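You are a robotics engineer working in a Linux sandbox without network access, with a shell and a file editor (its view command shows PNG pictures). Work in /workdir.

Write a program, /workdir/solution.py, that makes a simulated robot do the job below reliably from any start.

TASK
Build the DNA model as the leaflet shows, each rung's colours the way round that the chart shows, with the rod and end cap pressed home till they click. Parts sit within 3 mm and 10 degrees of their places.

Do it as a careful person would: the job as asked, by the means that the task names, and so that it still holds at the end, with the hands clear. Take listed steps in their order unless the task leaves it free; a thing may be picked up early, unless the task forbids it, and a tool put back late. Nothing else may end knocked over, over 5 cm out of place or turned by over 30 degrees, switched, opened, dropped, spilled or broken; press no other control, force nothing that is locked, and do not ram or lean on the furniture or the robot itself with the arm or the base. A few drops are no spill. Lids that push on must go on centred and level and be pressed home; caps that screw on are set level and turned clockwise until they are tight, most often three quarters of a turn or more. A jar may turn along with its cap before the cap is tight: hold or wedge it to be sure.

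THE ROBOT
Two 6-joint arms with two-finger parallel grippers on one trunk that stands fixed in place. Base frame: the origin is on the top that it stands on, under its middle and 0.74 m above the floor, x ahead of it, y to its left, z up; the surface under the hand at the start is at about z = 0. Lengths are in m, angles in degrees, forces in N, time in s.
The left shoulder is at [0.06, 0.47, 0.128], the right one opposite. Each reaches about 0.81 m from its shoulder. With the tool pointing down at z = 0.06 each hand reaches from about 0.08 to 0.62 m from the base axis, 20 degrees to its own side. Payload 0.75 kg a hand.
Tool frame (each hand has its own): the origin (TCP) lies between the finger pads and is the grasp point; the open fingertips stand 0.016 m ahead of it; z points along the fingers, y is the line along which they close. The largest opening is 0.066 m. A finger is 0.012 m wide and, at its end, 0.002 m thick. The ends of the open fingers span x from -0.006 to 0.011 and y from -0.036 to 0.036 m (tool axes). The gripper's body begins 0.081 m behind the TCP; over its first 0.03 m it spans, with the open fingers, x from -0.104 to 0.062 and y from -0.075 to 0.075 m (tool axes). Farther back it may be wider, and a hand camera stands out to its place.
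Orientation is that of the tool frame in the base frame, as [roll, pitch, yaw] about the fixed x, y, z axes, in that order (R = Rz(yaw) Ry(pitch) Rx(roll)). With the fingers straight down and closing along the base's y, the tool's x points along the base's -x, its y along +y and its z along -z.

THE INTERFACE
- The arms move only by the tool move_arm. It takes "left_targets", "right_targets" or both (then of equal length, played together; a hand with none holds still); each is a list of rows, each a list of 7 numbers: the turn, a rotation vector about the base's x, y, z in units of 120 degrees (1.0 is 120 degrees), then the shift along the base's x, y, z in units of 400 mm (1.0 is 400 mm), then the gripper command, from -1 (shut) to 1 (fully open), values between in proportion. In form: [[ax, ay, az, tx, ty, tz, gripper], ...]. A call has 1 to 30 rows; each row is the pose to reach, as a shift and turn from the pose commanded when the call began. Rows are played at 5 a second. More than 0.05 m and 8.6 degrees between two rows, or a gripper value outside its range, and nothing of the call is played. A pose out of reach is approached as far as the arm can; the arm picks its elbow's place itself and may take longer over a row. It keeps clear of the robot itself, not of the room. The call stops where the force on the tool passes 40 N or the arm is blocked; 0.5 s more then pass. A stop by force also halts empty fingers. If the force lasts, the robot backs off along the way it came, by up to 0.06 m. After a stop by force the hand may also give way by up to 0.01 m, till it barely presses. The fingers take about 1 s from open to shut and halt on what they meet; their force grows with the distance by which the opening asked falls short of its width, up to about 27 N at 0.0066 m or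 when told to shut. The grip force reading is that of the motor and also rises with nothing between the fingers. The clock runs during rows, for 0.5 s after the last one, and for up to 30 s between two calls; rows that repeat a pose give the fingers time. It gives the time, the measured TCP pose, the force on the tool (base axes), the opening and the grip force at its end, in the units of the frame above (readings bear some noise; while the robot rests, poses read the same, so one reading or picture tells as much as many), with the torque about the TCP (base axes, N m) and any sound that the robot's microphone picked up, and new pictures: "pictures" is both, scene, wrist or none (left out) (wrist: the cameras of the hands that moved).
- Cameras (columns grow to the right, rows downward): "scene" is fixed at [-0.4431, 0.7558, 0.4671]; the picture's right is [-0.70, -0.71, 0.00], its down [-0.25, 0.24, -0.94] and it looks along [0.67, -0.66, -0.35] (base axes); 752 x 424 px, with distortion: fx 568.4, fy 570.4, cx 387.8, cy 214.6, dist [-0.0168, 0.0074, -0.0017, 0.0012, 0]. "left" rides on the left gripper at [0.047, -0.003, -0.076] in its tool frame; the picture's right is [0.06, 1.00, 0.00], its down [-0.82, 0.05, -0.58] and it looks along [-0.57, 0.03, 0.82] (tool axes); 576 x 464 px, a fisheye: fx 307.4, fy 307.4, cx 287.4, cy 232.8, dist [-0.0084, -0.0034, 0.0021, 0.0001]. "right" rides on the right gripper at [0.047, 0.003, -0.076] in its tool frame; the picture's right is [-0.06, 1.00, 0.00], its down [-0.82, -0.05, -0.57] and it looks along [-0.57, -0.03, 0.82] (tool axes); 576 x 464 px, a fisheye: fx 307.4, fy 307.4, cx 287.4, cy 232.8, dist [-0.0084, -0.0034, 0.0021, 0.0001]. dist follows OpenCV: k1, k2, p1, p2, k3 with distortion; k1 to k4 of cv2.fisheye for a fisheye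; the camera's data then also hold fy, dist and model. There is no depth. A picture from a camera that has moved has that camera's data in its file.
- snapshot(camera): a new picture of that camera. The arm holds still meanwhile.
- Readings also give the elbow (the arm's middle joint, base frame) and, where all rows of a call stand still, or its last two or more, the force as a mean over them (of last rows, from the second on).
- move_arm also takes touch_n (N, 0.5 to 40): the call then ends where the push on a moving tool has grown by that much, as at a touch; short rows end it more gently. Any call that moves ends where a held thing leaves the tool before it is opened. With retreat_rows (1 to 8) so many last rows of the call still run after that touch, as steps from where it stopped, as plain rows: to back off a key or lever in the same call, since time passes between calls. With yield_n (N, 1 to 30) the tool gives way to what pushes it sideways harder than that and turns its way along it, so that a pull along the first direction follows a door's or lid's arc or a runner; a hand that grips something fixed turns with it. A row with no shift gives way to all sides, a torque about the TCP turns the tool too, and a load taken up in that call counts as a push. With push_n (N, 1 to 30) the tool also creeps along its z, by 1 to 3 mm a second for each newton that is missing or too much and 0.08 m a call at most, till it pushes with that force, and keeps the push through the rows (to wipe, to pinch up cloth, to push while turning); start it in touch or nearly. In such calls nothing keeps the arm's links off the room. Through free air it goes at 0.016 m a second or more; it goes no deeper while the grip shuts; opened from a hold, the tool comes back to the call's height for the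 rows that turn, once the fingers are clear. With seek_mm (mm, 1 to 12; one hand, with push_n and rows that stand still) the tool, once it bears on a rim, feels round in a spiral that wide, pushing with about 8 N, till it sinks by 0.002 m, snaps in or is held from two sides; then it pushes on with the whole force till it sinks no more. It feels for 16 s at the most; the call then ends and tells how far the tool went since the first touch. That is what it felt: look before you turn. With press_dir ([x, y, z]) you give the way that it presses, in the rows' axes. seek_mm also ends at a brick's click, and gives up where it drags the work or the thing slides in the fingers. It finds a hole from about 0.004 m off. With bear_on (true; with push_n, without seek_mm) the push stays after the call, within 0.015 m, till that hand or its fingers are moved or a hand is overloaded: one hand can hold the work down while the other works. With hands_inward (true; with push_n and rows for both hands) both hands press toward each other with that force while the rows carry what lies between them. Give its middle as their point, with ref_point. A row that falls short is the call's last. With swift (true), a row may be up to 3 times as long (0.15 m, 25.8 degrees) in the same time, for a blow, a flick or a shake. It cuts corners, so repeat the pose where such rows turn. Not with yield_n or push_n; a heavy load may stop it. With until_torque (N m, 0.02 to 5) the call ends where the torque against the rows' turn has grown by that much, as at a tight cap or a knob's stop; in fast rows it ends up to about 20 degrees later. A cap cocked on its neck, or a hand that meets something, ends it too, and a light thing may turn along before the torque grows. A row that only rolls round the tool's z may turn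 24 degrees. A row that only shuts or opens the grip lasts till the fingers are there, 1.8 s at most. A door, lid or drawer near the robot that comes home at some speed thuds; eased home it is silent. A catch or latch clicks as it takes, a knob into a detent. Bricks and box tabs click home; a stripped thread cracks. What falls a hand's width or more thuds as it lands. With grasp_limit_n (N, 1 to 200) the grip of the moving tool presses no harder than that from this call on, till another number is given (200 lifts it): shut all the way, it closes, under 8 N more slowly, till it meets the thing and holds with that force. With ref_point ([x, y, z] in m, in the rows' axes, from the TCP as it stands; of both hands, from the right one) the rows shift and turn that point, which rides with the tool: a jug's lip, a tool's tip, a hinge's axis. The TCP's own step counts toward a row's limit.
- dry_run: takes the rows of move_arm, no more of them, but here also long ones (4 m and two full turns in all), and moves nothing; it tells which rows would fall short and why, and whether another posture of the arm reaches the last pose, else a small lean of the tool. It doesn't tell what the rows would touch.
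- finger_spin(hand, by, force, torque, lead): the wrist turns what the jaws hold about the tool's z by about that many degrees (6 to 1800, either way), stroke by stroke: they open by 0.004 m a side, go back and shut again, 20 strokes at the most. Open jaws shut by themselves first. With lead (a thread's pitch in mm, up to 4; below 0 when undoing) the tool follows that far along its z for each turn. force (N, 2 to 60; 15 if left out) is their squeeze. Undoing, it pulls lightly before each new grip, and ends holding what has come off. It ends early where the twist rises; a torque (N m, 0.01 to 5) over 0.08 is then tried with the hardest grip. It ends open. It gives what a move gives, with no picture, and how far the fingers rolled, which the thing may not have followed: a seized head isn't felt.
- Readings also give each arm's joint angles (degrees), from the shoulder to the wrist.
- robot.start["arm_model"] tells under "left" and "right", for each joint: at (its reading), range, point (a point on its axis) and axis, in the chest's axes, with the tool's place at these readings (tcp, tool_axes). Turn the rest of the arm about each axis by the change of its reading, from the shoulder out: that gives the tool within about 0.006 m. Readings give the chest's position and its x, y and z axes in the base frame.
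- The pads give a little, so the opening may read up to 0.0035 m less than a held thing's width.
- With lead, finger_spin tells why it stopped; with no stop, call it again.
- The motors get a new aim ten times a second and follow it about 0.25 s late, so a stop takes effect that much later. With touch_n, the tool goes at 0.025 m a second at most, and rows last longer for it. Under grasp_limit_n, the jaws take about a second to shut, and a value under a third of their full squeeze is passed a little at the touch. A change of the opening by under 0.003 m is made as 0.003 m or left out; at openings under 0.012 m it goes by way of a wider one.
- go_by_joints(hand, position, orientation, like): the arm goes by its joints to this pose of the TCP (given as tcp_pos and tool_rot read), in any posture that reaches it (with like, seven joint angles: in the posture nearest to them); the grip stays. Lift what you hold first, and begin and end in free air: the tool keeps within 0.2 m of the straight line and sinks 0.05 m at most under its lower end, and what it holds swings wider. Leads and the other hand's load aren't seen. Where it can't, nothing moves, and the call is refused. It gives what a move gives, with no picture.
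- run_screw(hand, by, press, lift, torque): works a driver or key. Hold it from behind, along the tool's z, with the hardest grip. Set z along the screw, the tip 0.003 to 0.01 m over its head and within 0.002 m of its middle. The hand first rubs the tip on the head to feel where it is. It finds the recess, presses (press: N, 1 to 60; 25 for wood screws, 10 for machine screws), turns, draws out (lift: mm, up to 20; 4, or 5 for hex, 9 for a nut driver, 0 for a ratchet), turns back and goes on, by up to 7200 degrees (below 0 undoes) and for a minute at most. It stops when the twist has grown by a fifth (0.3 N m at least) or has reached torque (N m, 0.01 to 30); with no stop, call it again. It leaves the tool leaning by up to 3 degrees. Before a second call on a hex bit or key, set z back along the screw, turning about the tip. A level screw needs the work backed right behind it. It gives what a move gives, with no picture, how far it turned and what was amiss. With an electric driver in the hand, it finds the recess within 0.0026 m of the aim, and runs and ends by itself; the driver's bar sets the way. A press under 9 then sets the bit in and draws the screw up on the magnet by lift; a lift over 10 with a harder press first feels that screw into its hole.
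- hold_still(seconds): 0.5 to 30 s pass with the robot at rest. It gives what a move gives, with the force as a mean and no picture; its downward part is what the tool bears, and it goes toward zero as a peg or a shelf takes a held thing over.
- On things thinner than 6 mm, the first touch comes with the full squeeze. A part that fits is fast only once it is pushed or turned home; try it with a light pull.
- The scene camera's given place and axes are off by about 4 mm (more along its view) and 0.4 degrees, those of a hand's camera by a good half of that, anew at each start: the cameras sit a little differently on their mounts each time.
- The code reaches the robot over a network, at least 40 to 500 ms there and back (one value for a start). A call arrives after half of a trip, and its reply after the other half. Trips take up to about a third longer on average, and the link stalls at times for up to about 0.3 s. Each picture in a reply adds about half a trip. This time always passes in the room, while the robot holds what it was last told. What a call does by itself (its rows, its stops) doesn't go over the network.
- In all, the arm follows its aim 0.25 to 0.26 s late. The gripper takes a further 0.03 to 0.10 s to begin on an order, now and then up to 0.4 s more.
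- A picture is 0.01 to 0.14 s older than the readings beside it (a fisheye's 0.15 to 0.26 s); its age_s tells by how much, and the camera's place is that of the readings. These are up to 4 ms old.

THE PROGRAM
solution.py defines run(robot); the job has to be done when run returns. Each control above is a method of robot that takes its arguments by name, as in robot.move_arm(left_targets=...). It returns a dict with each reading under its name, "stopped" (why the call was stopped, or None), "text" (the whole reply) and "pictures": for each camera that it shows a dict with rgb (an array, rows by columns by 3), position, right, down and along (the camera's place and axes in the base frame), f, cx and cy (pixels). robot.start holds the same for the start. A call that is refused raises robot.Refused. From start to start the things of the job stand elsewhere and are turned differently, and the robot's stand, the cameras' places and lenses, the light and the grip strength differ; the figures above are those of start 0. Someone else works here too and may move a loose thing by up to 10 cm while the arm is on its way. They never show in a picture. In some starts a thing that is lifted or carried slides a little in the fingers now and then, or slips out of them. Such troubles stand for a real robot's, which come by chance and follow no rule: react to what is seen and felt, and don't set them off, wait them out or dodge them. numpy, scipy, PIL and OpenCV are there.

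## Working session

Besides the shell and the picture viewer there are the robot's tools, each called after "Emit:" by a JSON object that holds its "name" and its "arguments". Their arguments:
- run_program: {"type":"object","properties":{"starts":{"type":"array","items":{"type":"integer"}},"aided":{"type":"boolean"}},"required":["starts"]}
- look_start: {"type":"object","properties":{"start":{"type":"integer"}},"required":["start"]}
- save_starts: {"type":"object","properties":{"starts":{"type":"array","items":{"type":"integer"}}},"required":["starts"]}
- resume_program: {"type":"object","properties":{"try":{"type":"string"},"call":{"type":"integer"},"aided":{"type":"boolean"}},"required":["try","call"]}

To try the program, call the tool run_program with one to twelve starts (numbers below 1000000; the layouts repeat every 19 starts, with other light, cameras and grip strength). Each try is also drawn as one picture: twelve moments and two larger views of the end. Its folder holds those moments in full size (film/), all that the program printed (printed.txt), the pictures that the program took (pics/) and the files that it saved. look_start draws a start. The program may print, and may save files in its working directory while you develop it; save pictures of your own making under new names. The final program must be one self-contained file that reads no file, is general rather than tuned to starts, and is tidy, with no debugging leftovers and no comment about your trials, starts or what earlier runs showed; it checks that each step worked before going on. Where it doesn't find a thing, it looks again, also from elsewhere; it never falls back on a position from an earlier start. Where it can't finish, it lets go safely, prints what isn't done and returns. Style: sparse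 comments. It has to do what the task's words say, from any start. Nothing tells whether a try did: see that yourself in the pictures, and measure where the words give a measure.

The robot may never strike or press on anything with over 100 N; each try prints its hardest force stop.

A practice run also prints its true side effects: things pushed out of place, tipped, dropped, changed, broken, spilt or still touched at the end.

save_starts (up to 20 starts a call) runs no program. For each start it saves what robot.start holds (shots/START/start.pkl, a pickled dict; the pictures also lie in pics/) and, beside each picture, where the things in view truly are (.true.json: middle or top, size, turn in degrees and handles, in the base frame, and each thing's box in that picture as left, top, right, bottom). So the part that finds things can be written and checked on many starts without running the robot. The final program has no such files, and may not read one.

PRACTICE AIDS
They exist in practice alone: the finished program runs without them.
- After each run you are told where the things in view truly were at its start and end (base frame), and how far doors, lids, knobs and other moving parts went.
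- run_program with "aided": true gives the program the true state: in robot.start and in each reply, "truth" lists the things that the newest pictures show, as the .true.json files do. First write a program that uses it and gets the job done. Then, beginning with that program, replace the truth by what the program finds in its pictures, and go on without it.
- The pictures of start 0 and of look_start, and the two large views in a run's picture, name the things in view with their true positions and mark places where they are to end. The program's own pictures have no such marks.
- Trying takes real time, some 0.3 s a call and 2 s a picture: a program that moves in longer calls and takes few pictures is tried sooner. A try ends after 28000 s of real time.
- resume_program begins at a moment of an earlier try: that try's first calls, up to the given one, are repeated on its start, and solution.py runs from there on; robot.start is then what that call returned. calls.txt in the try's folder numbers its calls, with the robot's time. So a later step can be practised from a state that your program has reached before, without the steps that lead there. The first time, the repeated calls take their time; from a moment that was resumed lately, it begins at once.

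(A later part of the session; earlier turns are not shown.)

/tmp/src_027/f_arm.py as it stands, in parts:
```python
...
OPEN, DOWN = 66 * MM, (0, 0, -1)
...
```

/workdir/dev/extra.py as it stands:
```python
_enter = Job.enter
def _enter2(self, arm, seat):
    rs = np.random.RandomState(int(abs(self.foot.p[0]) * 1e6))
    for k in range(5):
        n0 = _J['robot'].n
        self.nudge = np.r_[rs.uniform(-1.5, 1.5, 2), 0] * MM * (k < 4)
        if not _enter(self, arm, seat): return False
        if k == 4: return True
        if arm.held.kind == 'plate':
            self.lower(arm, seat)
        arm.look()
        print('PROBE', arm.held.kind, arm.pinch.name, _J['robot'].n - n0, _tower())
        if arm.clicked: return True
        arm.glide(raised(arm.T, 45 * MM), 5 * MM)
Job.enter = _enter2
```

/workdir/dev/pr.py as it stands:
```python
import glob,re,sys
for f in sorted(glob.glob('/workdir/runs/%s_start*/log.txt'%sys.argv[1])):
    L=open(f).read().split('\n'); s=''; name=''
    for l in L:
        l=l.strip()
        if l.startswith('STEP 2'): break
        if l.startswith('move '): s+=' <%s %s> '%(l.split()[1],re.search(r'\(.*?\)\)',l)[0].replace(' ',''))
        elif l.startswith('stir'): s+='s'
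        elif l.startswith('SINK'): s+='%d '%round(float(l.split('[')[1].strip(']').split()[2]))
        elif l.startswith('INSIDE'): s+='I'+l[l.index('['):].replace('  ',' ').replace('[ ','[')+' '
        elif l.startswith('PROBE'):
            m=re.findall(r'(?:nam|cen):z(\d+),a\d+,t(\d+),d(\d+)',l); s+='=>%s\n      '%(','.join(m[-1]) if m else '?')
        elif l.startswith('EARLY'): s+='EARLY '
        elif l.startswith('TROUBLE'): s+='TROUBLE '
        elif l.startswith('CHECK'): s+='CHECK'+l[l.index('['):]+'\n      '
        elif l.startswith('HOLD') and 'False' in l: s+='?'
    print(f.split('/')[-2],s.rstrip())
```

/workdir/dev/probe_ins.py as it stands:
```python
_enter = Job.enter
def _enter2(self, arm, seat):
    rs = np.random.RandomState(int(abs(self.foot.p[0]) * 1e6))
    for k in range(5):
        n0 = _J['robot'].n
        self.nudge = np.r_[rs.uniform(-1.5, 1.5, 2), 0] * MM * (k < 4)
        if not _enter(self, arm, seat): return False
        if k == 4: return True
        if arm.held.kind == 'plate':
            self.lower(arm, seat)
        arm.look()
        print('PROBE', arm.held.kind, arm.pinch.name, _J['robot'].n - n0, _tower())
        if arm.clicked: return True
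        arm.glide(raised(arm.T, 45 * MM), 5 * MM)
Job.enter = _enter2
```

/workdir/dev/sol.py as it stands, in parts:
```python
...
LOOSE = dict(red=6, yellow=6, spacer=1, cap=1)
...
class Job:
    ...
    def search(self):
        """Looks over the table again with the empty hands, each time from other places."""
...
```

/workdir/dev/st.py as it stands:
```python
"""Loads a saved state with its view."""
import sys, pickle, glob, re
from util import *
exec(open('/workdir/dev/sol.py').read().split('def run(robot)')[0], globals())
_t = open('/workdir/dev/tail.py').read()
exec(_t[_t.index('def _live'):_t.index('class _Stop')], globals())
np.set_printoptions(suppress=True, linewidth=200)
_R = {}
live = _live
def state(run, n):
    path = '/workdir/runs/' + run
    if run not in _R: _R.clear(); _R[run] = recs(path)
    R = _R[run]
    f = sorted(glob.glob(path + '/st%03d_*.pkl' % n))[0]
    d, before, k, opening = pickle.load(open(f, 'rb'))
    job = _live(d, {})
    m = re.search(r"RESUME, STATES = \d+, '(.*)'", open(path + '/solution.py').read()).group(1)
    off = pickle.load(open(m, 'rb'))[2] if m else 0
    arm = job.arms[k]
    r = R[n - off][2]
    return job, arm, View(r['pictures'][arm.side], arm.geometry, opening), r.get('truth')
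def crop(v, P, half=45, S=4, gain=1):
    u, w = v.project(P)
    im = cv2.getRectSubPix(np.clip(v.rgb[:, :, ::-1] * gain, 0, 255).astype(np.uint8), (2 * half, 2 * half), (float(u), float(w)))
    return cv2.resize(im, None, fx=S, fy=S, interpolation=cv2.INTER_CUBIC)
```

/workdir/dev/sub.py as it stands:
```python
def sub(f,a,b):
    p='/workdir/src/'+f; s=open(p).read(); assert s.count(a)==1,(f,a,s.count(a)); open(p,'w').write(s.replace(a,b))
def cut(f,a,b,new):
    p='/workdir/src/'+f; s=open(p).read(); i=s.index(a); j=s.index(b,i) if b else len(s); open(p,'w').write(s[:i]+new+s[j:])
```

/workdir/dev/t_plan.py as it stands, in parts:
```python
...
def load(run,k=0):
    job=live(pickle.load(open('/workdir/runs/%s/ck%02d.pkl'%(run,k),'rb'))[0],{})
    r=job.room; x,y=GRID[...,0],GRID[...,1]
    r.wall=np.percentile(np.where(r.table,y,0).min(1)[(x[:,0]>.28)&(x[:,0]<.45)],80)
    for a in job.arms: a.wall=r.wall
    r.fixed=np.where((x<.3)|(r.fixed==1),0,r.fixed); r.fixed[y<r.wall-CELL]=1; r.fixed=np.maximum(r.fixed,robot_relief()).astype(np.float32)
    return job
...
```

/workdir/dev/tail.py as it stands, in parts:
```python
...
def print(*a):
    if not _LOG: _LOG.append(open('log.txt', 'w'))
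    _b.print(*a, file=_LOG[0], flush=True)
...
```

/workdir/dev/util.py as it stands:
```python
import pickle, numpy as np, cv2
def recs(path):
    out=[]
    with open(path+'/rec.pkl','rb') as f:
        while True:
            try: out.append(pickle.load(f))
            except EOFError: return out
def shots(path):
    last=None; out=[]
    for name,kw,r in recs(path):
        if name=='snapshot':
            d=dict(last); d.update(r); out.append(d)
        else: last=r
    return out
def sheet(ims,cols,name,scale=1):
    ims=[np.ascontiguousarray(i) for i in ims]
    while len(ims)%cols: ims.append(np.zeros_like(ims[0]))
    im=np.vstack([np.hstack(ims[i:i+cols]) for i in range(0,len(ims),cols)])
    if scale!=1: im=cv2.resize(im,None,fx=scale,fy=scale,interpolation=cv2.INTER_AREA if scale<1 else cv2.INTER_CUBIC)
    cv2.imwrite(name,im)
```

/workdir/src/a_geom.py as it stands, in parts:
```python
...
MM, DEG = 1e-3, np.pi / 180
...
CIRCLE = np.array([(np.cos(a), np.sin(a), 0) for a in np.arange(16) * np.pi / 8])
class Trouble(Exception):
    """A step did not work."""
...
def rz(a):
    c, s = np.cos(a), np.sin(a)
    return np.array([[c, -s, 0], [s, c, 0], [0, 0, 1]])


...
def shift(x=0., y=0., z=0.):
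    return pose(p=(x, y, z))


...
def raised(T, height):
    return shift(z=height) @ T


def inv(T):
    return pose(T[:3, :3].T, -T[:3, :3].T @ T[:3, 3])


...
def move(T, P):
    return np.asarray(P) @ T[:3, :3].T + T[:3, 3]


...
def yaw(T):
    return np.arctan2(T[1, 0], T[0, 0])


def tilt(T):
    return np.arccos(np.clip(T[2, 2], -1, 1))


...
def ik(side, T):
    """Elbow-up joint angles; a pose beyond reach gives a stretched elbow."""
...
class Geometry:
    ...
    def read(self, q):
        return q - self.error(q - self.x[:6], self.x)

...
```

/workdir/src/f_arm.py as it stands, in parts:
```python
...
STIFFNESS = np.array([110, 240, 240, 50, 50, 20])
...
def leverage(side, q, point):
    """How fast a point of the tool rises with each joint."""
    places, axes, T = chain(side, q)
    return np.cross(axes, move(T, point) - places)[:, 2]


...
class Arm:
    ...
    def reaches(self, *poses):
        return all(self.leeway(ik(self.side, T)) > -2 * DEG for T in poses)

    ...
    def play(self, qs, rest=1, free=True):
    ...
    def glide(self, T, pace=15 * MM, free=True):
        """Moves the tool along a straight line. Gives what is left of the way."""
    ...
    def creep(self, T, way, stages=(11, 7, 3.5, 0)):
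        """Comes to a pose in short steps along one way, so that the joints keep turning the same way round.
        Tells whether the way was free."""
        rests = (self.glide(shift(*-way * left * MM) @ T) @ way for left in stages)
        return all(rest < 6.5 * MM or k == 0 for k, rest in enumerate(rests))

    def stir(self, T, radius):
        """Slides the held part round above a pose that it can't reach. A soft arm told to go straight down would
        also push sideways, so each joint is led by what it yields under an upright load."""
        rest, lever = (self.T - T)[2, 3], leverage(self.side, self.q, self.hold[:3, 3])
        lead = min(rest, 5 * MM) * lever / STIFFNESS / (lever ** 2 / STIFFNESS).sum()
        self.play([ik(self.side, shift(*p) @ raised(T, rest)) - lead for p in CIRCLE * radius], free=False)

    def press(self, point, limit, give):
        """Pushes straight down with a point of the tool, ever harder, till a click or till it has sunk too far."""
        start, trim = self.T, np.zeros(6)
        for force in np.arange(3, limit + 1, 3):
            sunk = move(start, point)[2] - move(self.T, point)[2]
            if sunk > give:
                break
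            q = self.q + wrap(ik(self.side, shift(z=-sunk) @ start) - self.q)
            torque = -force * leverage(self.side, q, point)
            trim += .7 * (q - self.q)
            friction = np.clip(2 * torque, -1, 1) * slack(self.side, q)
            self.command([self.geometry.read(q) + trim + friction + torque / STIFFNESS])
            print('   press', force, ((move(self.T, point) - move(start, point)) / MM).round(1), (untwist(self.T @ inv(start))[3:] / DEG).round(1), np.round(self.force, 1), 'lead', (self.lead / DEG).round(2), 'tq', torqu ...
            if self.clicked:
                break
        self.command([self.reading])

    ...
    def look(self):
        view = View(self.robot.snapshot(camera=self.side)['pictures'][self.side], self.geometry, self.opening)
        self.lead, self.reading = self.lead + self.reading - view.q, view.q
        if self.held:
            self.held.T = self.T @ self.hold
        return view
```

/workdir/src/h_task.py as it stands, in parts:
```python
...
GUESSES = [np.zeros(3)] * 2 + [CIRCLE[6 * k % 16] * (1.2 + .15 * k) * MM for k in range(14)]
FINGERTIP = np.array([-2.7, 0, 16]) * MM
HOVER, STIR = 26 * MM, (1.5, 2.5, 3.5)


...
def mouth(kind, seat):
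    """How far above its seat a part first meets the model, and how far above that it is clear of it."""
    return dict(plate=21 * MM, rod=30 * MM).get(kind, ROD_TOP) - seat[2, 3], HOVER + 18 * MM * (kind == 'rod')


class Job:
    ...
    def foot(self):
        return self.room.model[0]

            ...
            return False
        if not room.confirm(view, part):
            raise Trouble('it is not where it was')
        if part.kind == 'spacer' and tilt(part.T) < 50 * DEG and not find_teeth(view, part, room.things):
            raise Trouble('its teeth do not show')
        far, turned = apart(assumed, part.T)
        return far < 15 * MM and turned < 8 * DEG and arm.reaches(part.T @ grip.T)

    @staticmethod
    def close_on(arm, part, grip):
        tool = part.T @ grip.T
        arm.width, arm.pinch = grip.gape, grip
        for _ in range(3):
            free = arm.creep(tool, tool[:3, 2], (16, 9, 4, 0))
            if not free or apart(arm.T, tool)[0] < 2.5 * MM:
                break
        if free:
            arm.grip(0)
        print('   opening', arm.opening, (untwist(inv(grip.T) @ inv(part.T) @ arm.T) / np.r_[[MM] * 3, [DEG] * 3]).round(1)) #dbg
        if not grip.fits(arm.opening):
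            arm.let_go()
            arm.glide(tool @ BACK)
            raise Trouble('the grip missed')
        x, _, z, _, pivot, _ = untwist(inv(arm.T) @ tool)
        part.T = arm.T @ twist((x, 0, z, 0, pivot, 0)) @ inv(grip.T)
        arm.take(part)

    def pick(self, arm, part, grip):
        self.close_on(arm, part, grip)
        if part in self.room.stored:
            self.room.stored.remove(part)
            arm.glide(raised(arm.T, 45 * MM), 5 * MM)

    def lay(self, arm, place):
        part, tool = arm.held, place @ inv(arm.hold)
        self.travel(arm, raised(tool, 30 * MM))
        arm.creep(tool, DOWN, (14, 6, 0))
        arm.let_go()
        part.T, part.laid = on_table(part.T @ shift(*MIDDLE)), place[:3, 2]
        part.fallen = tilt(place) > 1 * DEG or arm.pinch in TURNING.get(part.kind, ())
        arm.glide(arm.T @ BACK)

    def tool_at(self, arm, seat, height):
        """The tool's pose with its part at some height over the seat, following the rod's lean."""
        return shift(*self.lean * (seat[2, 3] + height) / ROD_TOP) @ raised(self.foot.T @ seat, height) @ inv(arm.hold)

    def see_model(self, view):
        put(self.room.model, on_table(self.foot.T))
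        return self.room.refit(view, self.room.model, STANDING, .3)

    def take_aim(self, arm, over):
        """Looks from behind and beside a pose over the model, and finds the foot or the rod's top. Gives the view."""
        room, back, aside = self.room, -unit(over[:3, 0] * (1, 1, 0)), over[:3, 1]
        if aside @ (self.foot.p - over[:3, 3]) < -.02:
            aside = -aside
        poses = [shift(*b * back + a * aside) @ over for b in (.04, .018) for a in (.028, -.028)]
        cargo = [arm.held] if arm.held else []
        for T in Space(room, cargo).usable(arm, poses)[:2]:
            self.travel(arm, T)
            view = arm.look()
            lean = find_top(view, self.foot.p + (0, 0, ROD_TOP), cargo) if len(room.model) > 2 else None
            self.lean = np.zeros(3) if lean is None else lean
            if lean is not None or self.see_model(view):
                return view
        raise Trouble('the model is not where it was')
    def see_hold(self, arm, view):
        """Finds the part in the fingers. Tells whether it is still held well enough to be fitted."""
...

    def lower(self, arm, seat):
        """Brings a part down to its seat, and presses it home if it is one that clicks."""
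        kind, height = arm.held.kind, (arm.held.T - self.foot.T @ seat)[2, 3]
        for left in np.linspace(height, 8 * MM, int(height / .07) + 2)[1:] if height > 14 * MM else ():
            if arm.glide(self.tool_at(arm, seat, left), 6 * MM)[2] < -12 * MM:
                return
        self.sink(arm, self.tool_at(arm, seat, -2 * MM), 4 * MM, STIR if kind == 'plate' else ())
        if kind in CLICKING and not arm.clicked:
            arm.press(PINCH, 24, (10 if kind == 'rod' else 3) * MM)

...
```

```bash
cd /workdir/dev; cat > ptilt2.py <<'E'
from st import *
run=sys.argv[1]; L=open('/workdir/runs/%s/log.txt'%run).read().split('\n')
for i,l in enumerate(L):
    if 'STEP 1' in l: break
    m=re.match(r'\s+(\d+) fit plate ',l)
    if m and 'HOLD' in L[i+1] and int(sys.argv[2])<=int(m[1])<=int(sys.argv[3]):
        n=int(m[1]); job,arm,v,truth=state(run,n)
        t=[t for t in truth or [] if 'plate' in t['name']]
        print(l.strip()[:40],L[i+1][13:],'tilt %.1f'%(tilt(arm.held.T)/DEG),t and t[0]['tilt'])
    elif re.search('SINK|EARLY|TROUBLE',l) and m is None and 'n' in dir() and n<=int(sys.argv[3]) and n>=int(sys.argv[2]): print('      ',l.strip())
E
python3 ptilt2.py 063_start111 100 360 | cut -c1-120 | awk 'NR<30 || NR>45'
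```

```text
104 fit plate share 0.98 59 [ 0.1 -0.1    True [ 1.3 -0.3  1.4 -0.3 -0.7  0.2] tilt 0.4 1
       SINK plate [ 0.2 -2.6  2.4]
       SINK plate [-0.5 -2.6  6.3]
119 fit plate share 0.85 51 [ 1.4 -0.     True [-0.  -0.3  1.5 -0.3 -0.8  0.2] tilt 0.2 9
       SINK plate [-0.3  0.2  1.8]
       SINK plate [-0.5 -2.9  6.5]
132 fit plate share 0.85 52 [ 0.2  0.     True [-0.1 -0.3  1.7 -0.3 -1.1  0.2] tilt 0.6 9
       SINK plate [-1.2  0.9  1.2]
       SINK plate [-1.3 -1.8  6.7]
145 fit plate share 0.87 52 [ 0.2  0.     True [-0.2 -0.3  1.8 -0.2 -1.5  0.2] tilt 0.6 9
       SINK plate [-0.4  1.1  1.9]
       SINK plate [-0.  -2.3  6.9]
158 fit plate share 0.89 54 [ 0.2 -0.     True [-0.3 -0.3  2.  -0.2 -1.8  0.1] tilt 0.8 9
       SINK plate [ 0.1 -0.2  1.8]
       SINK plate [-0.8 -1.5  6.7]
171 fit plate share 0.88 53 [ 0.2  0.     True [-0.5 -0.3  2.1 -0.2 -2.1  0.2] tilt 0.6 9
       SINK plate [-0.8 -3.4  1.9]
       SINK plate [-1.5 -2.8  6.8]
186 fit plate share 0.92 56 [ 0.1 -0.     True [-0.6 -0.3  2.3 -0.2 -2.2  0.2] tilt 0.2 9
       SINK plate [0.5 0.8 1.8]
       SINK plate [0.6 1.2 6.9]
199 fit plate share 0.90 54 [ 0.1 -0.     True [-0.6 -0.3  2.4 -0.2 -2.4  0.2] tilt 0.4 9
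       SINK plate [-1.3 -3.6  2.5]
       SINK plate [-2.1 -3.6  7.6]
214 fit plate share 0.92 56 [ 0.2 -0.     True [-0.7 -0.3  2.6 -0.2 -2.5  0.2] tilt 0.5 10
       SINK plate [-0.5  0.4  2.5]
       SINK plate [-1.  -2.4  7.4]
227 fit plate share 0.90 55 [ 0.  -0.     True [-0.7 -0.3  2.7 -0.2 -2.6  0.3] tilt 0.2 9
       SINK plate [0.5 0.4 2.3]
       TROUBLE plate it does not go in
329 fit plate share 0.97 62 [-0.1  0.3    True [-0.4 -0.1 -2.  -0.4 -3.5  0.4] tilt 0.7 5
       SINK plate [-0.3  0.6  0.6]
       SINK plate [-0.3  0.7  1.3]
337 fit plate share 0.94 16 [-0.2  0.1    True [-0.2  0.  -2.  -0.4 -3.5  0.4] tilt 0.3 4
       SINK plate [-1.   0.8  2. ]
342 fit plate share 0.98 57 [ 0.4 -0.     True [-0.5 -0.  -1.8 -0.4 -3.9  0.3] tilt 0.4 4
       SINK plate [-0.5  0.4  1.7]
       SINK plate [-0.4  0.1  1.9]
350 fit plate share 1.00 19 [ 0.   0.1    True [-0.5  0.1 -1.7 -0.4 -3.9  0.3] tilt 0.0 4
       SINK plate [-0.5  0.3  2.1]
355 fit plate share 0.94 29 [ 0.4 -0.1    True [-0.8 -0.  -1.6 -0.4 -4.2  0.2] tilt 0.0 5
       SINK plate [0.1 0.  0.3]
       SINK plate [-0.1  0.5  1.8]
       SINK plate [-1.8 -0.4  2.4]
       SINK plate [-0.8 -1.5 -1. ]
       SINK plate [-0.8 -0.6  1.9]
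       SINK plate [-1.  -1.3  1.6]
       SINK plate [ 1.2 -3.   5.1]
       SINK plate [-1.  -0.4  1.3]
       SINK plate [-0.7  0.9  4.3]
       SINK plate [-2.9  0.5  1.7]
       SINK plate [-0.2 -0.   0.4]
       SINK plate [-0.7 -0.4  1. ]
       SINK plate [-1.1  0.3  1.8]
       SINK plate [ 0.  -1.5  2. ]
       SINK plate [ 0.3 -0.9  1.6]
       SINK plate [-0.5 -0.3  2. ]
       SINK plate [-1.9 -1.5  0.4]
       SINK plate [-0.7 -0.7  0.5]
       SINK plate [-0.7  0.2  1.3]
       SINK plate [ 0.1 -1.9  1.4]
       SINK plate [ 0.3 -1.4  1.2]
       SINK plate [-0.9 -0.5  1.8]
       SINK plate [-0.3 -1.6 -0.3]
       SINK plate [-0.1 -0.7  1.1]
       SINK plate [-1.  -0.3  1.4]
```

```bash
cd /workdir/dev; python3 - <<'E'
from sub import *
cut('f_arm.py','    def stir(self','    def press(self','''    def stir(self, T, offsets):
        """Slides the held part about, above a pose that it can't reach. A soft arm that is told to go straight down
        also pushes sideways, so each joint is led by what it yields under an upright load."""
        rest, lever = (self.T - T)[2, 3], leverage(self.side, self.q, self.hold[:3, 3])
        lead = min(rest, 5 * MM) * lever / STIFFNESS / (lever ** 2 / STIFFNESS).sum()
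        self.play([ik(self.side, shift(*p) @ raised(T, rest)) - lead for p in offsets], free=False)

''')
sub('h_task.py','''HOVER, STIR = 26 * MM, (1.5, 2.5, 3.5)
''','''HOVER = 26 * MM
# Ways to feel for an opening. A plate with one end in its slot has to be slid lengthwise.
ROUNDS = [CIRCLE * radius * MM for radius in (1.5, 2.5, 3.5)]
STROKES = [np.linspace(0, (x * MM, 0, 0), 6) for x in (5, -5, 8, -8)]
FEELING = dict(rod=ROUNDS, plate=ROUNDS[:2] + STROKES[:2] + ROUNDS[2:] + STROKES[2:])
''')
cut('h_task.py','    @staticmethod\n    def sink(','    def lower(self','''    @staticmethod
    def sink(arm, target, slack, ways=()):
        """Lowers a part to a pose, sliding it about in one way after another if it catches. Tells whether it got there."""
        arm.glide(target, 2.5 * MM, free=False)
        for way in ways:
            if (arm.T - target)[2, 3] > slack:
                print('   stir' if len(way) > 6 else '   stroke', ((arm.T - target)[:3, 3] / MM).round(1)) #dbg
                arm.stir(target, way @ rz(yaw(arm.held.T)).T)
        print('   SINK', arm.held.kind, ((arm.T - target)[:3, 3] / MM).round(1)) #dbg
        return (arm.T - target)[2, 3] < slack

    def plug(self, arm, seat, rim, late):
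        """Sinks the plate or rod into its opening, and looks that it is not beside it. Tells whether it is in.
        Late in a search it need only be central, as it may have slid down in the fingers."""
        kind = arm.held.kind
        sunk = all(self.sink(arm, raised(rim, -depth), depth / 2, FEELING[kind]) for depth in (6 * MM, 11 * MM))
        if arm.clicked or not (sunk or late):
            return arm.clicked
        view = arm.look()
        self.see_model(view)
        self.see_hold(arm, view)
        x, y, z = move(inv(self.foot.T @ seat), arm.held.p)
        print('   INSIDE', kind, (np.array([x, y, z]) / MM).round(1)) #dbg
        return np.hypot(x * (kind == 'rod') / 2, y) < (2 if sunk else .8) * MM

    def enter(self, arm, seat):
        """Sets a part on its opening, and lifts it off again to try anew, till it sinks in."""
        kind = arm.held.kind
        top, hover = mouth(kind, seat)
        for k, guess in enumerate(GUESSES):
            firm = self.see_hold(arm, self.take_aim(arm, self.tool_at(arm, seat, top + hover)))
            rim = shift(*guess + self.nudge) @ self.tool_at(arm, seat, top)
            reached = kind not in LOOSE or arm.reaches(raised(rim, 12 * MM), self.tool_at(arm, seat, 0))
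            if not reached:
                print('   BEYOND REACH') #dbg
                arm.shunned.append(ik(arm.side, self.aim[1]))
            if not (firm and reached):
                arm.pinch = copy(arm.pinch)
                return False
            stages = [z for z in (hover / MM - 3, 30, 21) if z < hover / MM - 2 and arm.reaches(raised(rim, z * MM))]
            if arm.creep(rim, DOWN, stages + [12, 7, 3.5]) and (
                    self.sink(arm, raised(rim, -9 * MM), 4.5 * MM) if kind in LOOSE else self.plug(arm, seat, rim, k > 3)):
                return True
            if arm.clicked:
                return True
            arm.glide(raised(arm.T, hover + 5 * MM), 8 * MM)
        raise Trouble('it does not go in')

''')
sub('h_task.py',"4 * MM, STIR if kind == 'plate' else ())","4.5 * MM, STROKES if kind == 'plate' else ())")
E
sed -i "s/elif l.startswith('stir'): s+='s'/elif l.startswith('stir'): s+='s'\n        elif l.startswith('stroke'): s+='_'/" pr.py
sed -i 's/rs.uniform(-1.5, 1.5, 2)/rs.uniform(-2.5, 2.5, 2)/; s/range(5)/range(7)/; s/k < 4/k < 6/; s/k == 4/k == 6/' probe_ins.py; cp probe_ins.py extra.py; cd ..; dev/mk.sh 1
```

```text
(no output)
```

Emit:
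{"name": "run_program", "arguments": {"starts": [111,350017,120,121,122,123,124,125], "aided": true}}

```text
start 111: the program ran to its end; ended at 1276 s after 589 calls; force stops 0; side effects: none; picture: runs/064_start111/film.png
truly, at the start (base frame, m): model foot middle [0.195, 0.036, 0.017], turned -88.0 degrees; black spacer middle [0.167, 0.207, 0.01], turned -168.0 degrees; red and green rung middle [0.256, -0.496, 0.012], turned 149.0 degrees; red and green rung middle [0.398, 0.356, 0.012], turned 29.0 degrees; yellow and blue rung middle [0.265, 0.494, 0.012], turned -180.0 degrees; yellow and blue rung middle [0.374, 0.154, 0.012], turned 152.0 degrees; yellow and blue rung middle [0.392, -0.253, 0.012], turned 25.0 degrees; red and green rung middle [0.045, 0.262, 0.012], turned 0.0 degrees; yellow and blue rung middle [0.41, 0.016, 0.012], turned -73.0 degrees; red and green rung middle [0.407, 0.461, 0.012], turned -20.0 degrees; red and green rung middle [0.404, 0.248, 0.012], turned 0.0 degrees; yellow and blue rung middle [0.221, -0.114, 0.012], turned -158.0 degrees; yellow and blue rung middle [0.359, -0.121, 0.012], turned -46.0 degrees; red and green rung middle [0.245, -0.258, 0.012], turned -145.0 degrees; name plate middle [0.301, -0.358, 0.043], turned 0.0 degrees; centre rod middle [0.374, -0.358, 0.13], turned -90.0 degrees
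truly, at the end (base frame, m): model foot middle [0.193, 0.03, 0.017], turned -84.0 degrees; black spacer middle [0.167, 0.207, 0.01], turned -168.0 degrees; red and green rung middle [0.256, -0.496, 0.012], turned 149.0 degrees; red and green rung middle [0.398, 0.356, 0.012], turned 29.0 degrees; yellow and blue rung middle [0.265, 0.494, 0.012], turned -180.0 degrees; yellow and blue rung middle [0.374, 0.154, 0.012], turned 152.0 degrees; yellow and blue rung middle [0.392, -0.253, 0.012], turned 25.0 degrees; red and green rung middle [0.045, 0.262, 0.012], turned 0.0 degrees; yellow and blue rung middle [0.41, 0.016, 0.012], turned -73.0 degrees; red and green rung middle [0.407, 0.461, 0.012], turned -20.0 degrees; red and green rung middle [0.404, 0.248, 0.012], turned 0.0 degrees; yellow and blue rung middle [0.221, -0.114, 0.012], turned -158.0 degrees; yellow and blue rung middle [0.359, -0.121, 0.012], turned -46.0 degrees; red and green rung middle [0.245, -0.258, 0.012], turned -145.0 degrees; name plate middle [0.16, 0.035, 0.022], turned -86.0 degrees; centre rod middle [0.373, -0.359, 0.13], turned -90.0 degrees
0 steps; ['517:plate:the grip missed', '553:plate:the grip missed', '589:plate:the grip missed']

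start 350017: the program ran to its end; ended at 359 s after 180 calls; force stops 0; side effects: none; picture: runs/064_start350017/film.png
truly, at the start (base frame, m): model foot middle [0.256, -0.023, 0.017], turned 107.0 degrees; black spacer middle [0.367, 0.467, 0.01], turned -45.0 degrees; red and green rung middle [0.271, -0.254, 0.012], turned -172.0 degrees; red and green rung middle [0.145, 0.168, 0.012], turned 173.0 degrees; yellow and blue rung middle [0.292, 0.202, 0.012], turned -25.0 degrees; yellow and blue rung middle [0.377, 0.365, 0.012], turned 175.0 degrees; yellow and blue rung middle [0.427, -0.306, 0.012], turned -127.0 degrees; red and green rung middle [0.279, 0.115, 0.012], turned 3.0 degrees; yellow and blue rung middle [0.42, -0.193, 0.012], turned 177.0 degrees; red and green rung middle [0.202, 0.4, 0.012], turned -145.0 degrees; red and green rung middle [0.421, 0.15, 0.012], turned 112.0 degrees; yellow and blue rung middle [0.278, -0.154, 0.012], turned 179.0 degrees; yellow and blue rung middle [0.42, -0.114, 0.012], turned -166.0 degrees; red and green rung middle [0.282, -0.35, 0.012], turned 8.0 degrees; name plate middle [0.265, -0.451, 0.043], turned -25.0 degrees; centre rod middle [0.331, -0.482, 0.13], turned -115.0 degrees
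truly, at the end (base frame, m): model foot middle [0.256, -0.023, 0.017], turned 107.0 degrees; black spacer middle [0.367, 0.467, 0.01], turned -45.0 degrees; red and green rung middle [0.271, -0.254, 0.012], turned -172.0 degrees; red and green rung middle [0.145, 0.168, 0.012], turned 173.0 degrees; yellow and blue rung middle [0.292, 0.202, 0.012], turned -25.0 degrees; yellow and blue rung middle [0.377, 0.365, 0.012], turned 175.0 degrees; yellow and blue rung middle [0.427, -0.306, 0.012], turned -127.0 degrees; red and green rung middle [0.279, 0.115, 0.012], turned 3.0 degrees; yellow and blue rung middle [0.42, -0.193, 0.012], turned 177.0 degrees; red and green rung middle [0.202, 0.4, 0.012], turned -145.0 degrees; red and green rung middle [0.421, 0.15, 0.012], turned 112.0 degrees; yellow and blue rung middle [0.278, -0.154, 0.012], turned 179.0 degrees; yellow and blue rung middle [0.42, -0.114, 0.012], turned -166.0 degrees; red and green rung middle [0.282, -0.35, 0.012], turned 8.0 degrees; name plate middle [0.3, -0.01, 0.028], turned -74.0 degrees; centre rod middle [0.33, -0.482, 0.13], turned -115.0 degrees
1 steps;

start 120: the program ran to its end; ended at 348 s after 183 calls; force stops 0; side effects: none; picture: runs/064_start120/film.png
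truly, at the start (base frame, m): model foot middle [0.244, -0.025, 0.017], turned -81.0 degrees; black spacer middle [0.406, 0.411, 0.01], turned -71.0 degrees; red and green rung middle [0.269, -0.253, 0.012], turned -178.0 degrees; red and green rung middle [0.222, 0.24, 0.012], turned 30.0 degrees; yellow and blue rung middle [0.138, 0.347, 0.012], turned 170.0 degrees; yellow and blue rung middle [0.42, -0.033, 0.012], turned -144.0 degrees; yellow and blue rung middle [0.265, -0.546, 0.012], turned 178.0 degrees; red and green rung middle [0.219, 0.138, 0.012], turned 7.0 degrees; yellow and blue rung middle [0.402, -0.146, 0.012], turned 158.0 degrees; red and green rung middle [0.422, 0.091, 0.012], turned 169.0 degrees; red and green rung middle [0.381, 0.254, 0.012], turned -114.0 degrees; yellow and blue rung middle [0.237, -0.163, 0.012], turned 167.0 degrees; yellow and blue rung middle [0.435, -0.276, 0.012], turned -32.0 degrees; red and green rung middle [0.171, -0.352, 0.012], turned 132.0 degrees; name plate middle [0.355, -0.381, 0.043], turned 1.0 degrees; centre rod middle [0.428, -0.38, 0.13], turned -89.0 degrees
truly, at the end (base frame, m): model foot middle [0.243, -0.028, 0.017], turned -79.0 degrees; black spacer middle [0.406, 0.411, 0.01], turned -71.0 degrees; red and green rung middle [0.269, -0.253, 0.012], turned -178.0 degrees; red and green rung middle [0.222, 0.24, 0.012], turned 30.0 degrees; yellow and blue rung middle [0.138, 0.347, 0.012], turned 170.0 degrees; yellow and blue rung middle [0.42, -0.033, 0.012], turned -144.0 degrees; yellow and blue rung middle [0.265, -0.546, 0.012], turned 178.0 degrees; red and green rung middle [0.219, 0.138, 0.012], turned 7.0 degrees; yellow and blue rung middle [0.402, -0.146, 0.012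], turned 158.0 degrees; red and green rung middle [0.422, 0.091, 0.012], turned 169.0 degrees; red and green rung middle [0.381, 0.254, 0.012], turned -114.0 degrees; yellow and blue rung middle [0.237, -0.163, 0.012], turned 167.0 degrees; yellow and blue rung middle [0.435, -0.276, 0.012], turned -32.0 degrees; red and green rung middle [0.171, -0.352, 0.012], turned 132.0 degrees; name plate middle [0.198, -0.036, 0.028], turned 102.0 degrees; centre rod middle [0.428, -0.382, 0.13], turned -88.0 degrees
1 steps;

start 121: the program ran to its end; ended at 527 s after 302 calls; force stops 0; side effects: none; picture: runs/064_start121/film.png
truly, at the start (base frame, m): model foot middle [0.249, -0.059, 0.017], turned -87.0 degrees; black spacer middle [0.169, 0.081, 0.01], turned 42.0 degrees; red and green rung middle [0.213, -0.412, 0.012], turned 80.0 degrees; red and green rung middle [0.421, 0.259, 0.012], turned -4.0 degrees; yellow and blue rung middle [0.153, 0.17, 0.012], turned 6.0 degrees; yellow and blue rung middle [0.457, 0.088, 0.012], turned 135.0 degrees; yellow and blue rung middle [0.348, -0.357, 0.012], turned 0.0 degrees; red and green rung middle [0.312, 0.079, 0.012], turned 7.0 degrees; yellow and blue rung middle [0.423, -0.196, 0.012], turned -177.0 degrees; red and green rung middle [0.305, 0.466, 0.012], turned 9.0 degrees; red and green rung middle [0.185, 0.287, 0.012], turned -175.0 degrees; yellow and blue rung middle [0.288, -0.232, 0.012], turned -122.0 degrees; yellow and blue rung middle [0.429, -0.059, 0.012], turned 48.0 degrees; red and green rung middle [0.441, -0.288, 0.012], turned -1.0 degrees; name plate middle [0.369, -0.441, 0.043], turned 0.0 degrees; centre rod middle [0.442, -0.44, 0.13], turned -90.0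 degrees
truly, at the end (base frame, m): model foot middle [0.249, -0.059, 0.017], turned -87.0 degrees; black spacer middle [0.169, 0.081, 0.01], turned 42.0 degrees; red and green rung middle [0.213, -0.412, 0.012], turned 80.0 degrees; red and green rung middle [0.421, 0.259, 0.012], turned -4.0 degrees; yellow and blue rung middle [0.153, 0.17, 0.012], turned 6.0 degrees; yellow and blue rung middle [0.457, 0.088, 0.012], turned 135.0 degrees; yellow and blue rung middle [0.348, -0.357, 0.012], turned 0.0 degrees; red and green rung middle [0.312, 0.079, 0.012], turned 7.0 degrees; yellow and blue rung middle [0.423, -0.196, 0.012], turned -177.0 degrees; red and green rung middle [0.305, 0.466, 0.012], turned 9.0 degrees; red and green rung middle [0.185, 0.287, 0.012], turned -175.0 degrees; yellow and blue rung middle [0.288, -0.232, 0.012], turned -122.0 degrees; yellow and blue rung middle [0.429, -0.059, 0.012], turned 48.0 degrees; red and green rung middle [0.441, -0.288, 0.012], turned -1.0 degrees; name plate middle [0.203, -0.062, 0.028], turned 93.0 degrees; centre rod middle [0.442, -0.442, 0.13], turned -89.0 degrees
1 steps;

start 122: the program ran to its end; ended at 352 s after 192 calls; force stops 0; side effects: none; picture: runs/064_start122/film.png
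truly, at the start (base frame, m): model foot middle [0.333, -0.13, 0.017], turned -92.0 degrees; black spacer middle [0.338, 0.345, 0.01], turned 111.0 degrees; red and green rung middle [0.108, -0.185, 0.012], turned 97.0 degrees; red and green rung middle [0.428, 0.333, 0.012], turned -75.0 degrees; yellow and blue rung middle [0.22, 0.196, 0.012], turned 0.0 degrees; yellow and blue rung middle [0.406, 0.058, 0.012], turned -150.0 degrees; yellow and blue rung middle [0.404, -0.499, 0.012], turned 127.0 degrees; red and green rung middle [0.269, 0.098, 0.012], turned -9.0 degrees; yellow and blue rung middle [0.474, -0.135, 0.012], turned -107.0 degrees; red and green rung middle [0.117, 0.285, 0.012], turned 17.0 degrees; red and green rung middle [0.358, 0.205, 0.012], turned 20.0 degrees; yellow and blue rung middle [0.178, -0.051, 0.012], turned -90.0 degrees; yellow and blue rung middle [0.454, -0.254, 0.012], turned -2.0 degrees; red and green rung middle [0.245, -0.343, 0.012], turned -108.0 degrees; name plate middle [0.389, -0.387, 0.043], turned 1.0 degrees; centre rod middle [0.462, -0.386, 0.13], turned -89.0 degrees
truly, at the end (base frame, m): model foot middle [0.333, -0.13, 0.017], turned -92.0 degrees; black spacer middle [0.338, 0.345, 0.01], turned 111.0 degrees; red and green rung middle [0.108, -0.185, 0.012], turned 97.0 degrees; red and green rung middle [0.428, 0.333, 0.012], turned -75.0 degrees; yellow and blue rung middle [0.22, 0.196, 0.012], turned 0.0 degrees; yellow and blue rung middle [0.406, 0.058, 0.012], turned -150.0 degrees; yellow and blue rung middle [0.404, -0.499, 0.012], turned 127.0 degrees; red and green rung middle [0.269, 0.098, 0.012], turned -9.0 degrees; yellow and blue rung middle [0.474, -0.135, 0.012], turned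 -107.0 degrees; red and green rung middle [0.117, 0.285, 0.012], turned 17.0 degrees; red and green rung middle [0.358, 0.205, 0.012], turned 20.0 degrees; yellow and blue rung middle [0.178, -0.051, 0.012], turned -90.0 degrees; yellow and blue rung middle [0.454, -0.254, 0.012], turned -2.0 degrees; red and green rung middle [0.245, -0.343, 0.012], turned -108.0 degrees; name plate middle [0.287, -0.129, 0.028], turned 88.0 degrees; centre rod middle [0.462, -0.387, 0.13], turned -88.0 degrees
1 steps;

start 123: the program ran to its end; ended at 414 s after 194 calls; force stops 0; side effects: none; picture: runs/064_start123/film.png
truly, at the start (base frame, m): model foot middle [0.281, -0.059, 0.017], turned -178.0 degrees; black spacer middle [0.13, 0.304, 0.01], turned 64.0 degrees; red and green rung middle [0.313, -0.246, 0.012], turned 0.0 degrees; red and green rung middle [0.349, 0.297, 0.012], turned 72.0 degrees; yellow and blue rung middle [0.195, 0.19, 0.012], turned 6.0 degrees; yellow and blue rung middle [0.426, 0.106, 0.012], turned 20.0 degrees; yellow and blue rung middle [0.452, -0.423, 0.012], turned -13.0 degrees; red and green rung middle [0.198, 0.09, 0.012], turned 17.0 degrees; yellow and blue rung middle [0.447, -0.204, 0.012], turned -180.0 degrees; red and green rung middle [0.32, 0.436, 0.012], turned -148.0 degrees; red and green rung middle [0.393, 0.191, 0.012], turned 0.0 degrees; yellow and blue rung middle [0.274, -0.177, 0.012], turned 177.0 degrees; yellow and blue rung middle [0.446, -0.126, 0.012], turned 7.0 degrees; red and green rung middle [0.169, -0.29, 0.012], turned -22.0 degrees; name plate middle [0.258, -0.413, 0.043], turned 2.0 degrees; centre rod middle [0.331, -0.411, 0.13], turned -88.0 degrees
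truly, at the end (base frame, m): model foot middle [0.281, -0.06, 0.017], turned -177.0 degrees; black spacer middle [0.13, 0.304, 0.01], turned 64.0 degrees; red and green rung middle [0.313, -0.246, 0.012], turned 0.0 degrees; red and green rung middle [0.349, 0.297, 0.012], turned 72.0 degrees; yellow and blue rung middle [0.195, 0.19, 0.012], turned 6.0 degrees; yellow and blue rung middle [0.426, 0.106, 0.012], turned 20.0 degrees; yellow and blue rung middle [0.452, -0.423, 0.012], turned -13.0 degrees; red and green rung middle [0.198, 0.09, 0.012], turned 17.0 degrees; yellow and blue rung middle [0.447, -0.204, 0.012], turned -180.0 degrees; red and green rung middle [0.32, 0.436, 0.012], turned -148.0 degrees; red and green rung middle [0.393, 0.191, 0.012], turned 0.0 degrees; yellow and blue rung middle [0.274, -0.177, 0.012], turned 177.0 degrees; yellow and blue rung middle [0.446, -0.126, 0.012], turned 7.0 degrees; red and green rung middle [0.169, -0.29, 0.012], turned -22.0 degrees; name plate middle [0.278, -0.014, 0.028], turned 3.0 degrees; centre rod middle [0.33, -0.411, 0.13], turned -88.0 degrees
1 steps;

start 124: the program ran to its end; ended at 293 s after 174 calls; force stops 0; side effects: none; picture: runs/064_start124/film.png
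truly, at the start (base frame, m): model foot middle [0.185, -0.089, 0.017], turned -15.0 degrees; black spacer middle [0.256, 0.046, 0.01], turned 90.0 degrees; red and green rung middle [0.214, -0.238, 0.012], turned 163.0 degrees; red and green rung middle [0.399, 0.39, 0.012], turned -63.0 degrees; yellow and blue rung middle [0.14, 0.28, 0.012], turned 176.0 degrees; yellow and blue rung middle [0.391, 0.115, 0.012], turned -168.0 degrees; yellow and blue rung middle [0.432, -0.321, 0.012], turned 0.0 degrees; red and green rung middle [0.136, 0.116, 0.012], turned 0.0 degrees; yellow and blue rung middle [0.39, -0.143, 0.012], turned 3.0 degrees; red and green rung middle [0.37, 0.287, 0.012], turned -2.0 degrees; red and green rung middle [0.344, 0.217, 0.012], turned -3.0 degrees; yellow and blue rung middle [0.357, -0.008, 0.012], turned 110.0 degrees; yellow and blue rung middle [0.351, -0.225, 0.012], turned -2.0 degrees; red and green rung middle [0.283, -0.323, 0.012], turned 6.0 degrees; name plate middle [0.35, -0.414, 0.043], turned -13.0 degrees; centre rod middle [0.421, -0.43, 0.13], turned -103.0 degrees
truly, at the end (base frame, m): model foot middle [0.185, -0.089, 0.017], turned -15.0 degrees; black spacer middle [0.256, 0.046, 0.01], turned 90.0 degrees; red and green rung middle [0.214, -0.238, 0.012], turned 163.0 degrees; red and green rung middle [0.399, 0.39, 0.012], turned -63.0 degrees; yellow and blue rung middle [0.14, 0.28, 0.012], turned 176.0 degrees; yellow and blue rung middle [0.391, 0.115, 0.012], turned -168.0 degrees; yellow and blue rung middle [0.432, -0.321, 0.012], turned 0.0 degrees; red and green rung middle [0.136, 0.116, 0.012], turned 0.0 degrees; yellow and blue rung middle [0.39, -0.143, 0.012], turned 3.0 degrees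; red and green rung middle [0.37, 0.287, 0.012], turned -2.0 degrees; red and green rung middle [0.344, 0.217, 0.012], turned -3.0 degrees; yellow and blue rung middle [0.357, -0.008, 0.012], turned 110.0 degrees; yellow and blue rung middle [0.351, -0.225, 0.012], turned -2.0 degrees; red and green rung middle [0.283, -0.323, 0.012], turned 6.0 degrees; name plate middle [0.172, -0.133, 0.028], turned -15.0 degrees; centre rod middle [0.421, -0.43, 0.13], turned -103.0 degrees
1 steps;

start 125: the program ran to its end; ended at 597 s after 333 calls; force stops 0; side effects: none; picture: runs/064_start125/film.png
truly, at the start (base frame, m): model foot middle [0.44, -0.051, 0.017], turned -84.0 degrees; black spacer middle [0.255, 0.352, 0.01], turned -116.0 degrees; red and green rung middle [0.244, -0.268, 0.012], turned -163.0 degrees; red and green rung middle [0.143, 0.295, 0.012], turned 118.0 degrees; yellow and blue rung middle [0.222, -0.04, 0.012], turned 27.0 degrees; yellow and blue rung middle [0.448, 0.11, 0.012], turned -8.0 degrees; yellow and blue rung middle [0.431, -0.32, 0.012], turned 4.0 degrees; red and green rung middle [0.227, 0.086, 0.012], turned -105.0 degrees; yellow and blue rung middle [0.416, -0.182, 0.012], turned 179.0 degrees; red and green rung middle [0.434, 0.432, 0.012], turned -65.0 degrees; red and green rung middle [0.302, 0.237, 0.012], turned -22.0 degrees; yellow and blue rung middle [0.278, -0.174, 0.012], turned 13.0 degrees; yellow and blue rung middle [0.429, -0.247, 0.012], turned -1.0 degrees; red and green rung middle [0.274, -0.422, 0.012], turned -77.0 degrees; name plate middle [0.386, -0.43, 0.043], turned 15.0 degrees; centre rod middle [0.456, -0.411, 0.13], turned -75.0 degrees
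truly, at the end (base frame, m): model foot middle [0.439, -0.052, 0.017], turned -84.0 degrees; black spacer middle [0.255, 0.352, 0.01], turned -116.0 degrees; red and green rung middle [0.244, -0.268, 0.012], turned -163.0 degrees; red and green rung middle [0.143, 0.295, 0.012], turned 118.0 degrees; yellow and blue rung middle [0.222, -0.04, 0.012], turned 27.0 degrees; yellow and blue rung middle [0.448, 0.11, 0.012], turned -8.0 degrees; yellow and blue rung middle [0.431, -0.32, 0.012], turned 4.0 degrees; red and green rung middle [0.227, 0.086, 0.012], turned -105.0 degrees; yellow and blue rung middle [0.416, -0.182, 0.012], turned 179.0 degrees; red and green rung middle [0.434, 0.432, 0.012], turned -65.0 degrees; red and green rung middle [0.302, 0.237, 0.012], turned -22.0 degrees; yellow and blue rung middle [0.278, -0.174, 0.012], turned 13.0 degrees; yellow and blue rung middle [0.429, -0.247, 0.012], turned -1.0 degrees; red and green rung middle [0.274, -0.422, 0.012], turned -77.0 degrees; name plate middle [0.394, -0.057, 0.028], turned 96.0 degrees; centre rod middle [0.454, -0.411, 0.13], turned -76.0 degrees
1 steps;
```

```bash
cd /workdir; python3 dev/pr.py 064 | cut -c1-320
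```

```text
064_start111  <plate (0,90,(-12,0,24))> ss3 5 I[0.8 -0.7 2.9] __4 =>11,2,46
      s3 4 I[0.9 -0.3 1.5] 3 =>11,1,46
      ss__s__2 ss__s__7 ss__s__12 2 ss__s__7 ss__s__12 ss__s__11 I[-1.9 -2.7 15.1] s2 ss__s__7 I[-0.8 -0.  5.9] ____7 =>11,7,45
      3 ss__s__8 ss__s__11 3 ss__s__7 2 ss__s__8 3 ss__s__8 I[-0.4 0.  6.5] ____8 =>11,10,45
      s3 ss__s__8 ss__3 ss__s__8 ss__s__3 ss__s__8 ss__s__3 ss__s__4 I[-0.9 0.2 7.9] ____10 =>11,10,45
      ss__s__4 ss__s__4 ss__s__4 ss__s__12 2 ss__s__8 I[-1.2 -0.3 6.3] ____20 =>25,10,46
      ?0 5 ?I[-0.1 0.2 6. ] ____26 CHECK[-2.8  0.   4.5 -5.2  0.9 -0.2] False
      TROUBLE CHECK[-1.9  0.   6.  -3.9  2.9  1. ] False
      TROUBLE CHECK[-1.8 -0.1  5.4 -4.   2.7  1. ] False
      TROUBLE
064_start120  <plate (0,112,(22,0,24))> ss__-1 1 I[0.4 1.4 -1.7] 1 =>11,0,46
      0 2 I[0.3 0.9 -0.9] 1 =>11,0,46
      ss3 1 I[-1.7 0.8 -1.5] 1 =>11,0,46
      ss__s__6 ss__1 1 I[-1.4 0.4 -1.2] 1 =>11,0,46
      0 1 I[-1.5 -0.2 -1.8] 1 =>11,1,46
      0 1 I[-2.5 0.8 -1.7] 2 =>12,0,46
      ss__-1 1 I[-0.  0.9 -1.7] 1 CHECK[-0.9 -1.  -0.6 -0.8  0.3  0.7] False
064_start121  <plate (0,112,(22,0,24))> ss__s2 -1 ?I[-0.8 -6.9 -2.6] ss_0 0 ?I[-0.8 -6.8 -2.4] s3 0 ?I[0.3 -6.8 -2.1] ss__s2 0 ?I[-1.7 -6.9 -2. ] ss1 0 ?I[-0.6 -6.9 -1.9] 0 2 ?I[-2.2 0.3 0.4] 2 =>12,8,46
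      ss__s2 0 ?I[-0.8 -6.8 -2. ] ss__s2 -1 ?I[-1. -7. -2.5] 2 3 ?I[-2.4 0.3 2.1] 3 =>14,6,45
      0 3 ?I[-0.1 0.8 1. ] 0 =>11,6,46
      ss__s1 0 I[1.4 -6.9 -2.4] ss__s3 0 I[-0. -7.1 -2.2] 2 0 ?I[1. -0.3 -1.5] 0 =>11,3,46
      ss__s__2 2 ?I[-5. -0.4 1.1] 2 =>13,7,46
      ss__s__0 3 ?I[0.3 -0.4 1.6] 0 =>12,3,46
      0 0 ?I[-2.2 -0.3 -1.5] 0 CHECK[ 0.2 -1.  -0.4  1.6 -0.3 -0.4] False
064_start122  <plate (0,112,(22,0,24))> s2 2 ?I[3.4 0.4 0.9] 3 =>11,8,46
      ss__s__6 -1 0 ?I[1.4 0.7 -1.2] 1 =>11,1,46
      ss_1 0 ?I[-1.3 -7.1 -1.4] ss__s__-3 1 ?I[0.2 -0.6 -1. ] 0 =>11,0,46
      s2 0 ?I[1. -0.4 -1.2] 1 =>11,2,46
      1 1 ?I[1.5 -0.4 -0.8] 1 =>11,3,46
      2 1 ?I[1.6 -0.7 -0.5] 1 =>11,2,46
      -1 1 ?I[-1.8 0.1 -0.9] 1 CHECK[ 0.4 -0.5 -0.7 -0.1  0.1  0.1] False
064_start123  <plate (0,90,(0,0,24))> 2 1 I[-0. -0.9 0. ] 2 =>11,0,46
      1 1 I[-0.4 0.1 0. ] 3 =>11,1,46
      ss__s_1 4 I[1.5 0.3 2.7] 4 =>11,4,46
      0 2 I[0.7 0.1 1.5] 3 =>11,2,45
      0 1 I[-0.3 -0.  0.1] 2 =>11,0,46
      ss__s__6 ss-1 1 I[2.1 -6.8 -0.2] ss__s3 2 I[0.8 -0.6 0.3] 1 =>11,0,46
      1 1 I[-0.5 0.4 -0.3] 2 CHECK[-0.5  0.2 -0.4  2.1 -0.5 -0.3] False
064_start124  <plate (0,90,(-22,0,24))> 2 2 I[1.6 0.6 0.9] 3 =>11,9,46
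      0 2 I[3.7 0.3 1.2] 3 =>11,9,45
      s3 2 I[2.6 0.3 0.9] 3 =>11,9,45
      ss__s__7 ss3 2 I[0.6 0.2 0.9] 3 =>11,9,45
      0 2 I[1. -0.2 1.1] 3 =>11,8,46
      ss-1 2 I[2.6 0.1 1.1] 3 =>11,9,45
      -1 2 I[0.1 0.3 0.7] 2 CHECK[-0.5 -0.9 -0.4  0.6  0.2  0.3] False
064_start125  <plate (0,112,(22,0,24))> ss__s__6 s2 0 I[-1.9 0.4 -1.4] 1 =>11,1,45
      ss__s__5 ss__s__6 ss__s__6 s2 1 I[-0.9 0.1 -1.3] 1 =>11,1,45
      s2 1 ?I[0.7 0.5 -1.2] 1 =>11,0,46
      s2 1 I[-1.  0.3 -0.8] 2 =>11,3,45
      2 6 ?I[-3.2 0.6 4.1] _4 =>13,7,47
      0 2 ?I[-0.7 -0.1 0.7] 3 =>11,9,46
      0 2 ?I[-2.7 0.1 0.6] 2 CHECK[-2.6 -0.6  5.2  1.7  7.6  0.1] False
       <plate (0,112,(22,0,24))> ss2 1 I[1.  0.8 -1. ] 1 =>11,1,45
      s2 1 I[-1.  0.3 -0.8] 1 =>11,2,45
      ss2 1 I[2.1 0.3 -0.6] 2 =>11,1,45
      ss1 1 I[2.  0.5 -0.4] 2 =>11,2,45
      -2 2 I[1.6 0.5 -0. ] 2 =>11,2,45
      s3 2 ?I[1.7 -0.2 0. ] 2 =>11,3,45
      s2 2 ?I[2.5 0. 0.1] 2 CHECK[ 0.5 -1.1 -0.6 -0.2 -0.4 -0.4] False
064_start350017  <plate (0,99,(-22,0,24))> s1 1 I[0.9 -0.1 -0.6] 1 =>11,1,46
      ss_3 1 I[0.1 0.8 0. ] 2 =>11,0,47
      ss__s__-1 3 I[1.9 6.9 1.4] ss__0 2 I[-0.7 0.8 1.3] 3 =>11,4,47
      2 3 I[0.8 0.7 2. ] 3 =>11,8,47
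      0 2 I[-0.9 0.2 1.3] 3 =>11,7,46
      -1 3 I[-0.2 1.4 1.4] 4 =>11,8,46
      ?-2 3 I[-0.1 1.3 1.6] 3 CHECK[-0.8 -0.9 -1.  -1.3  0.2 -0.1] False
```

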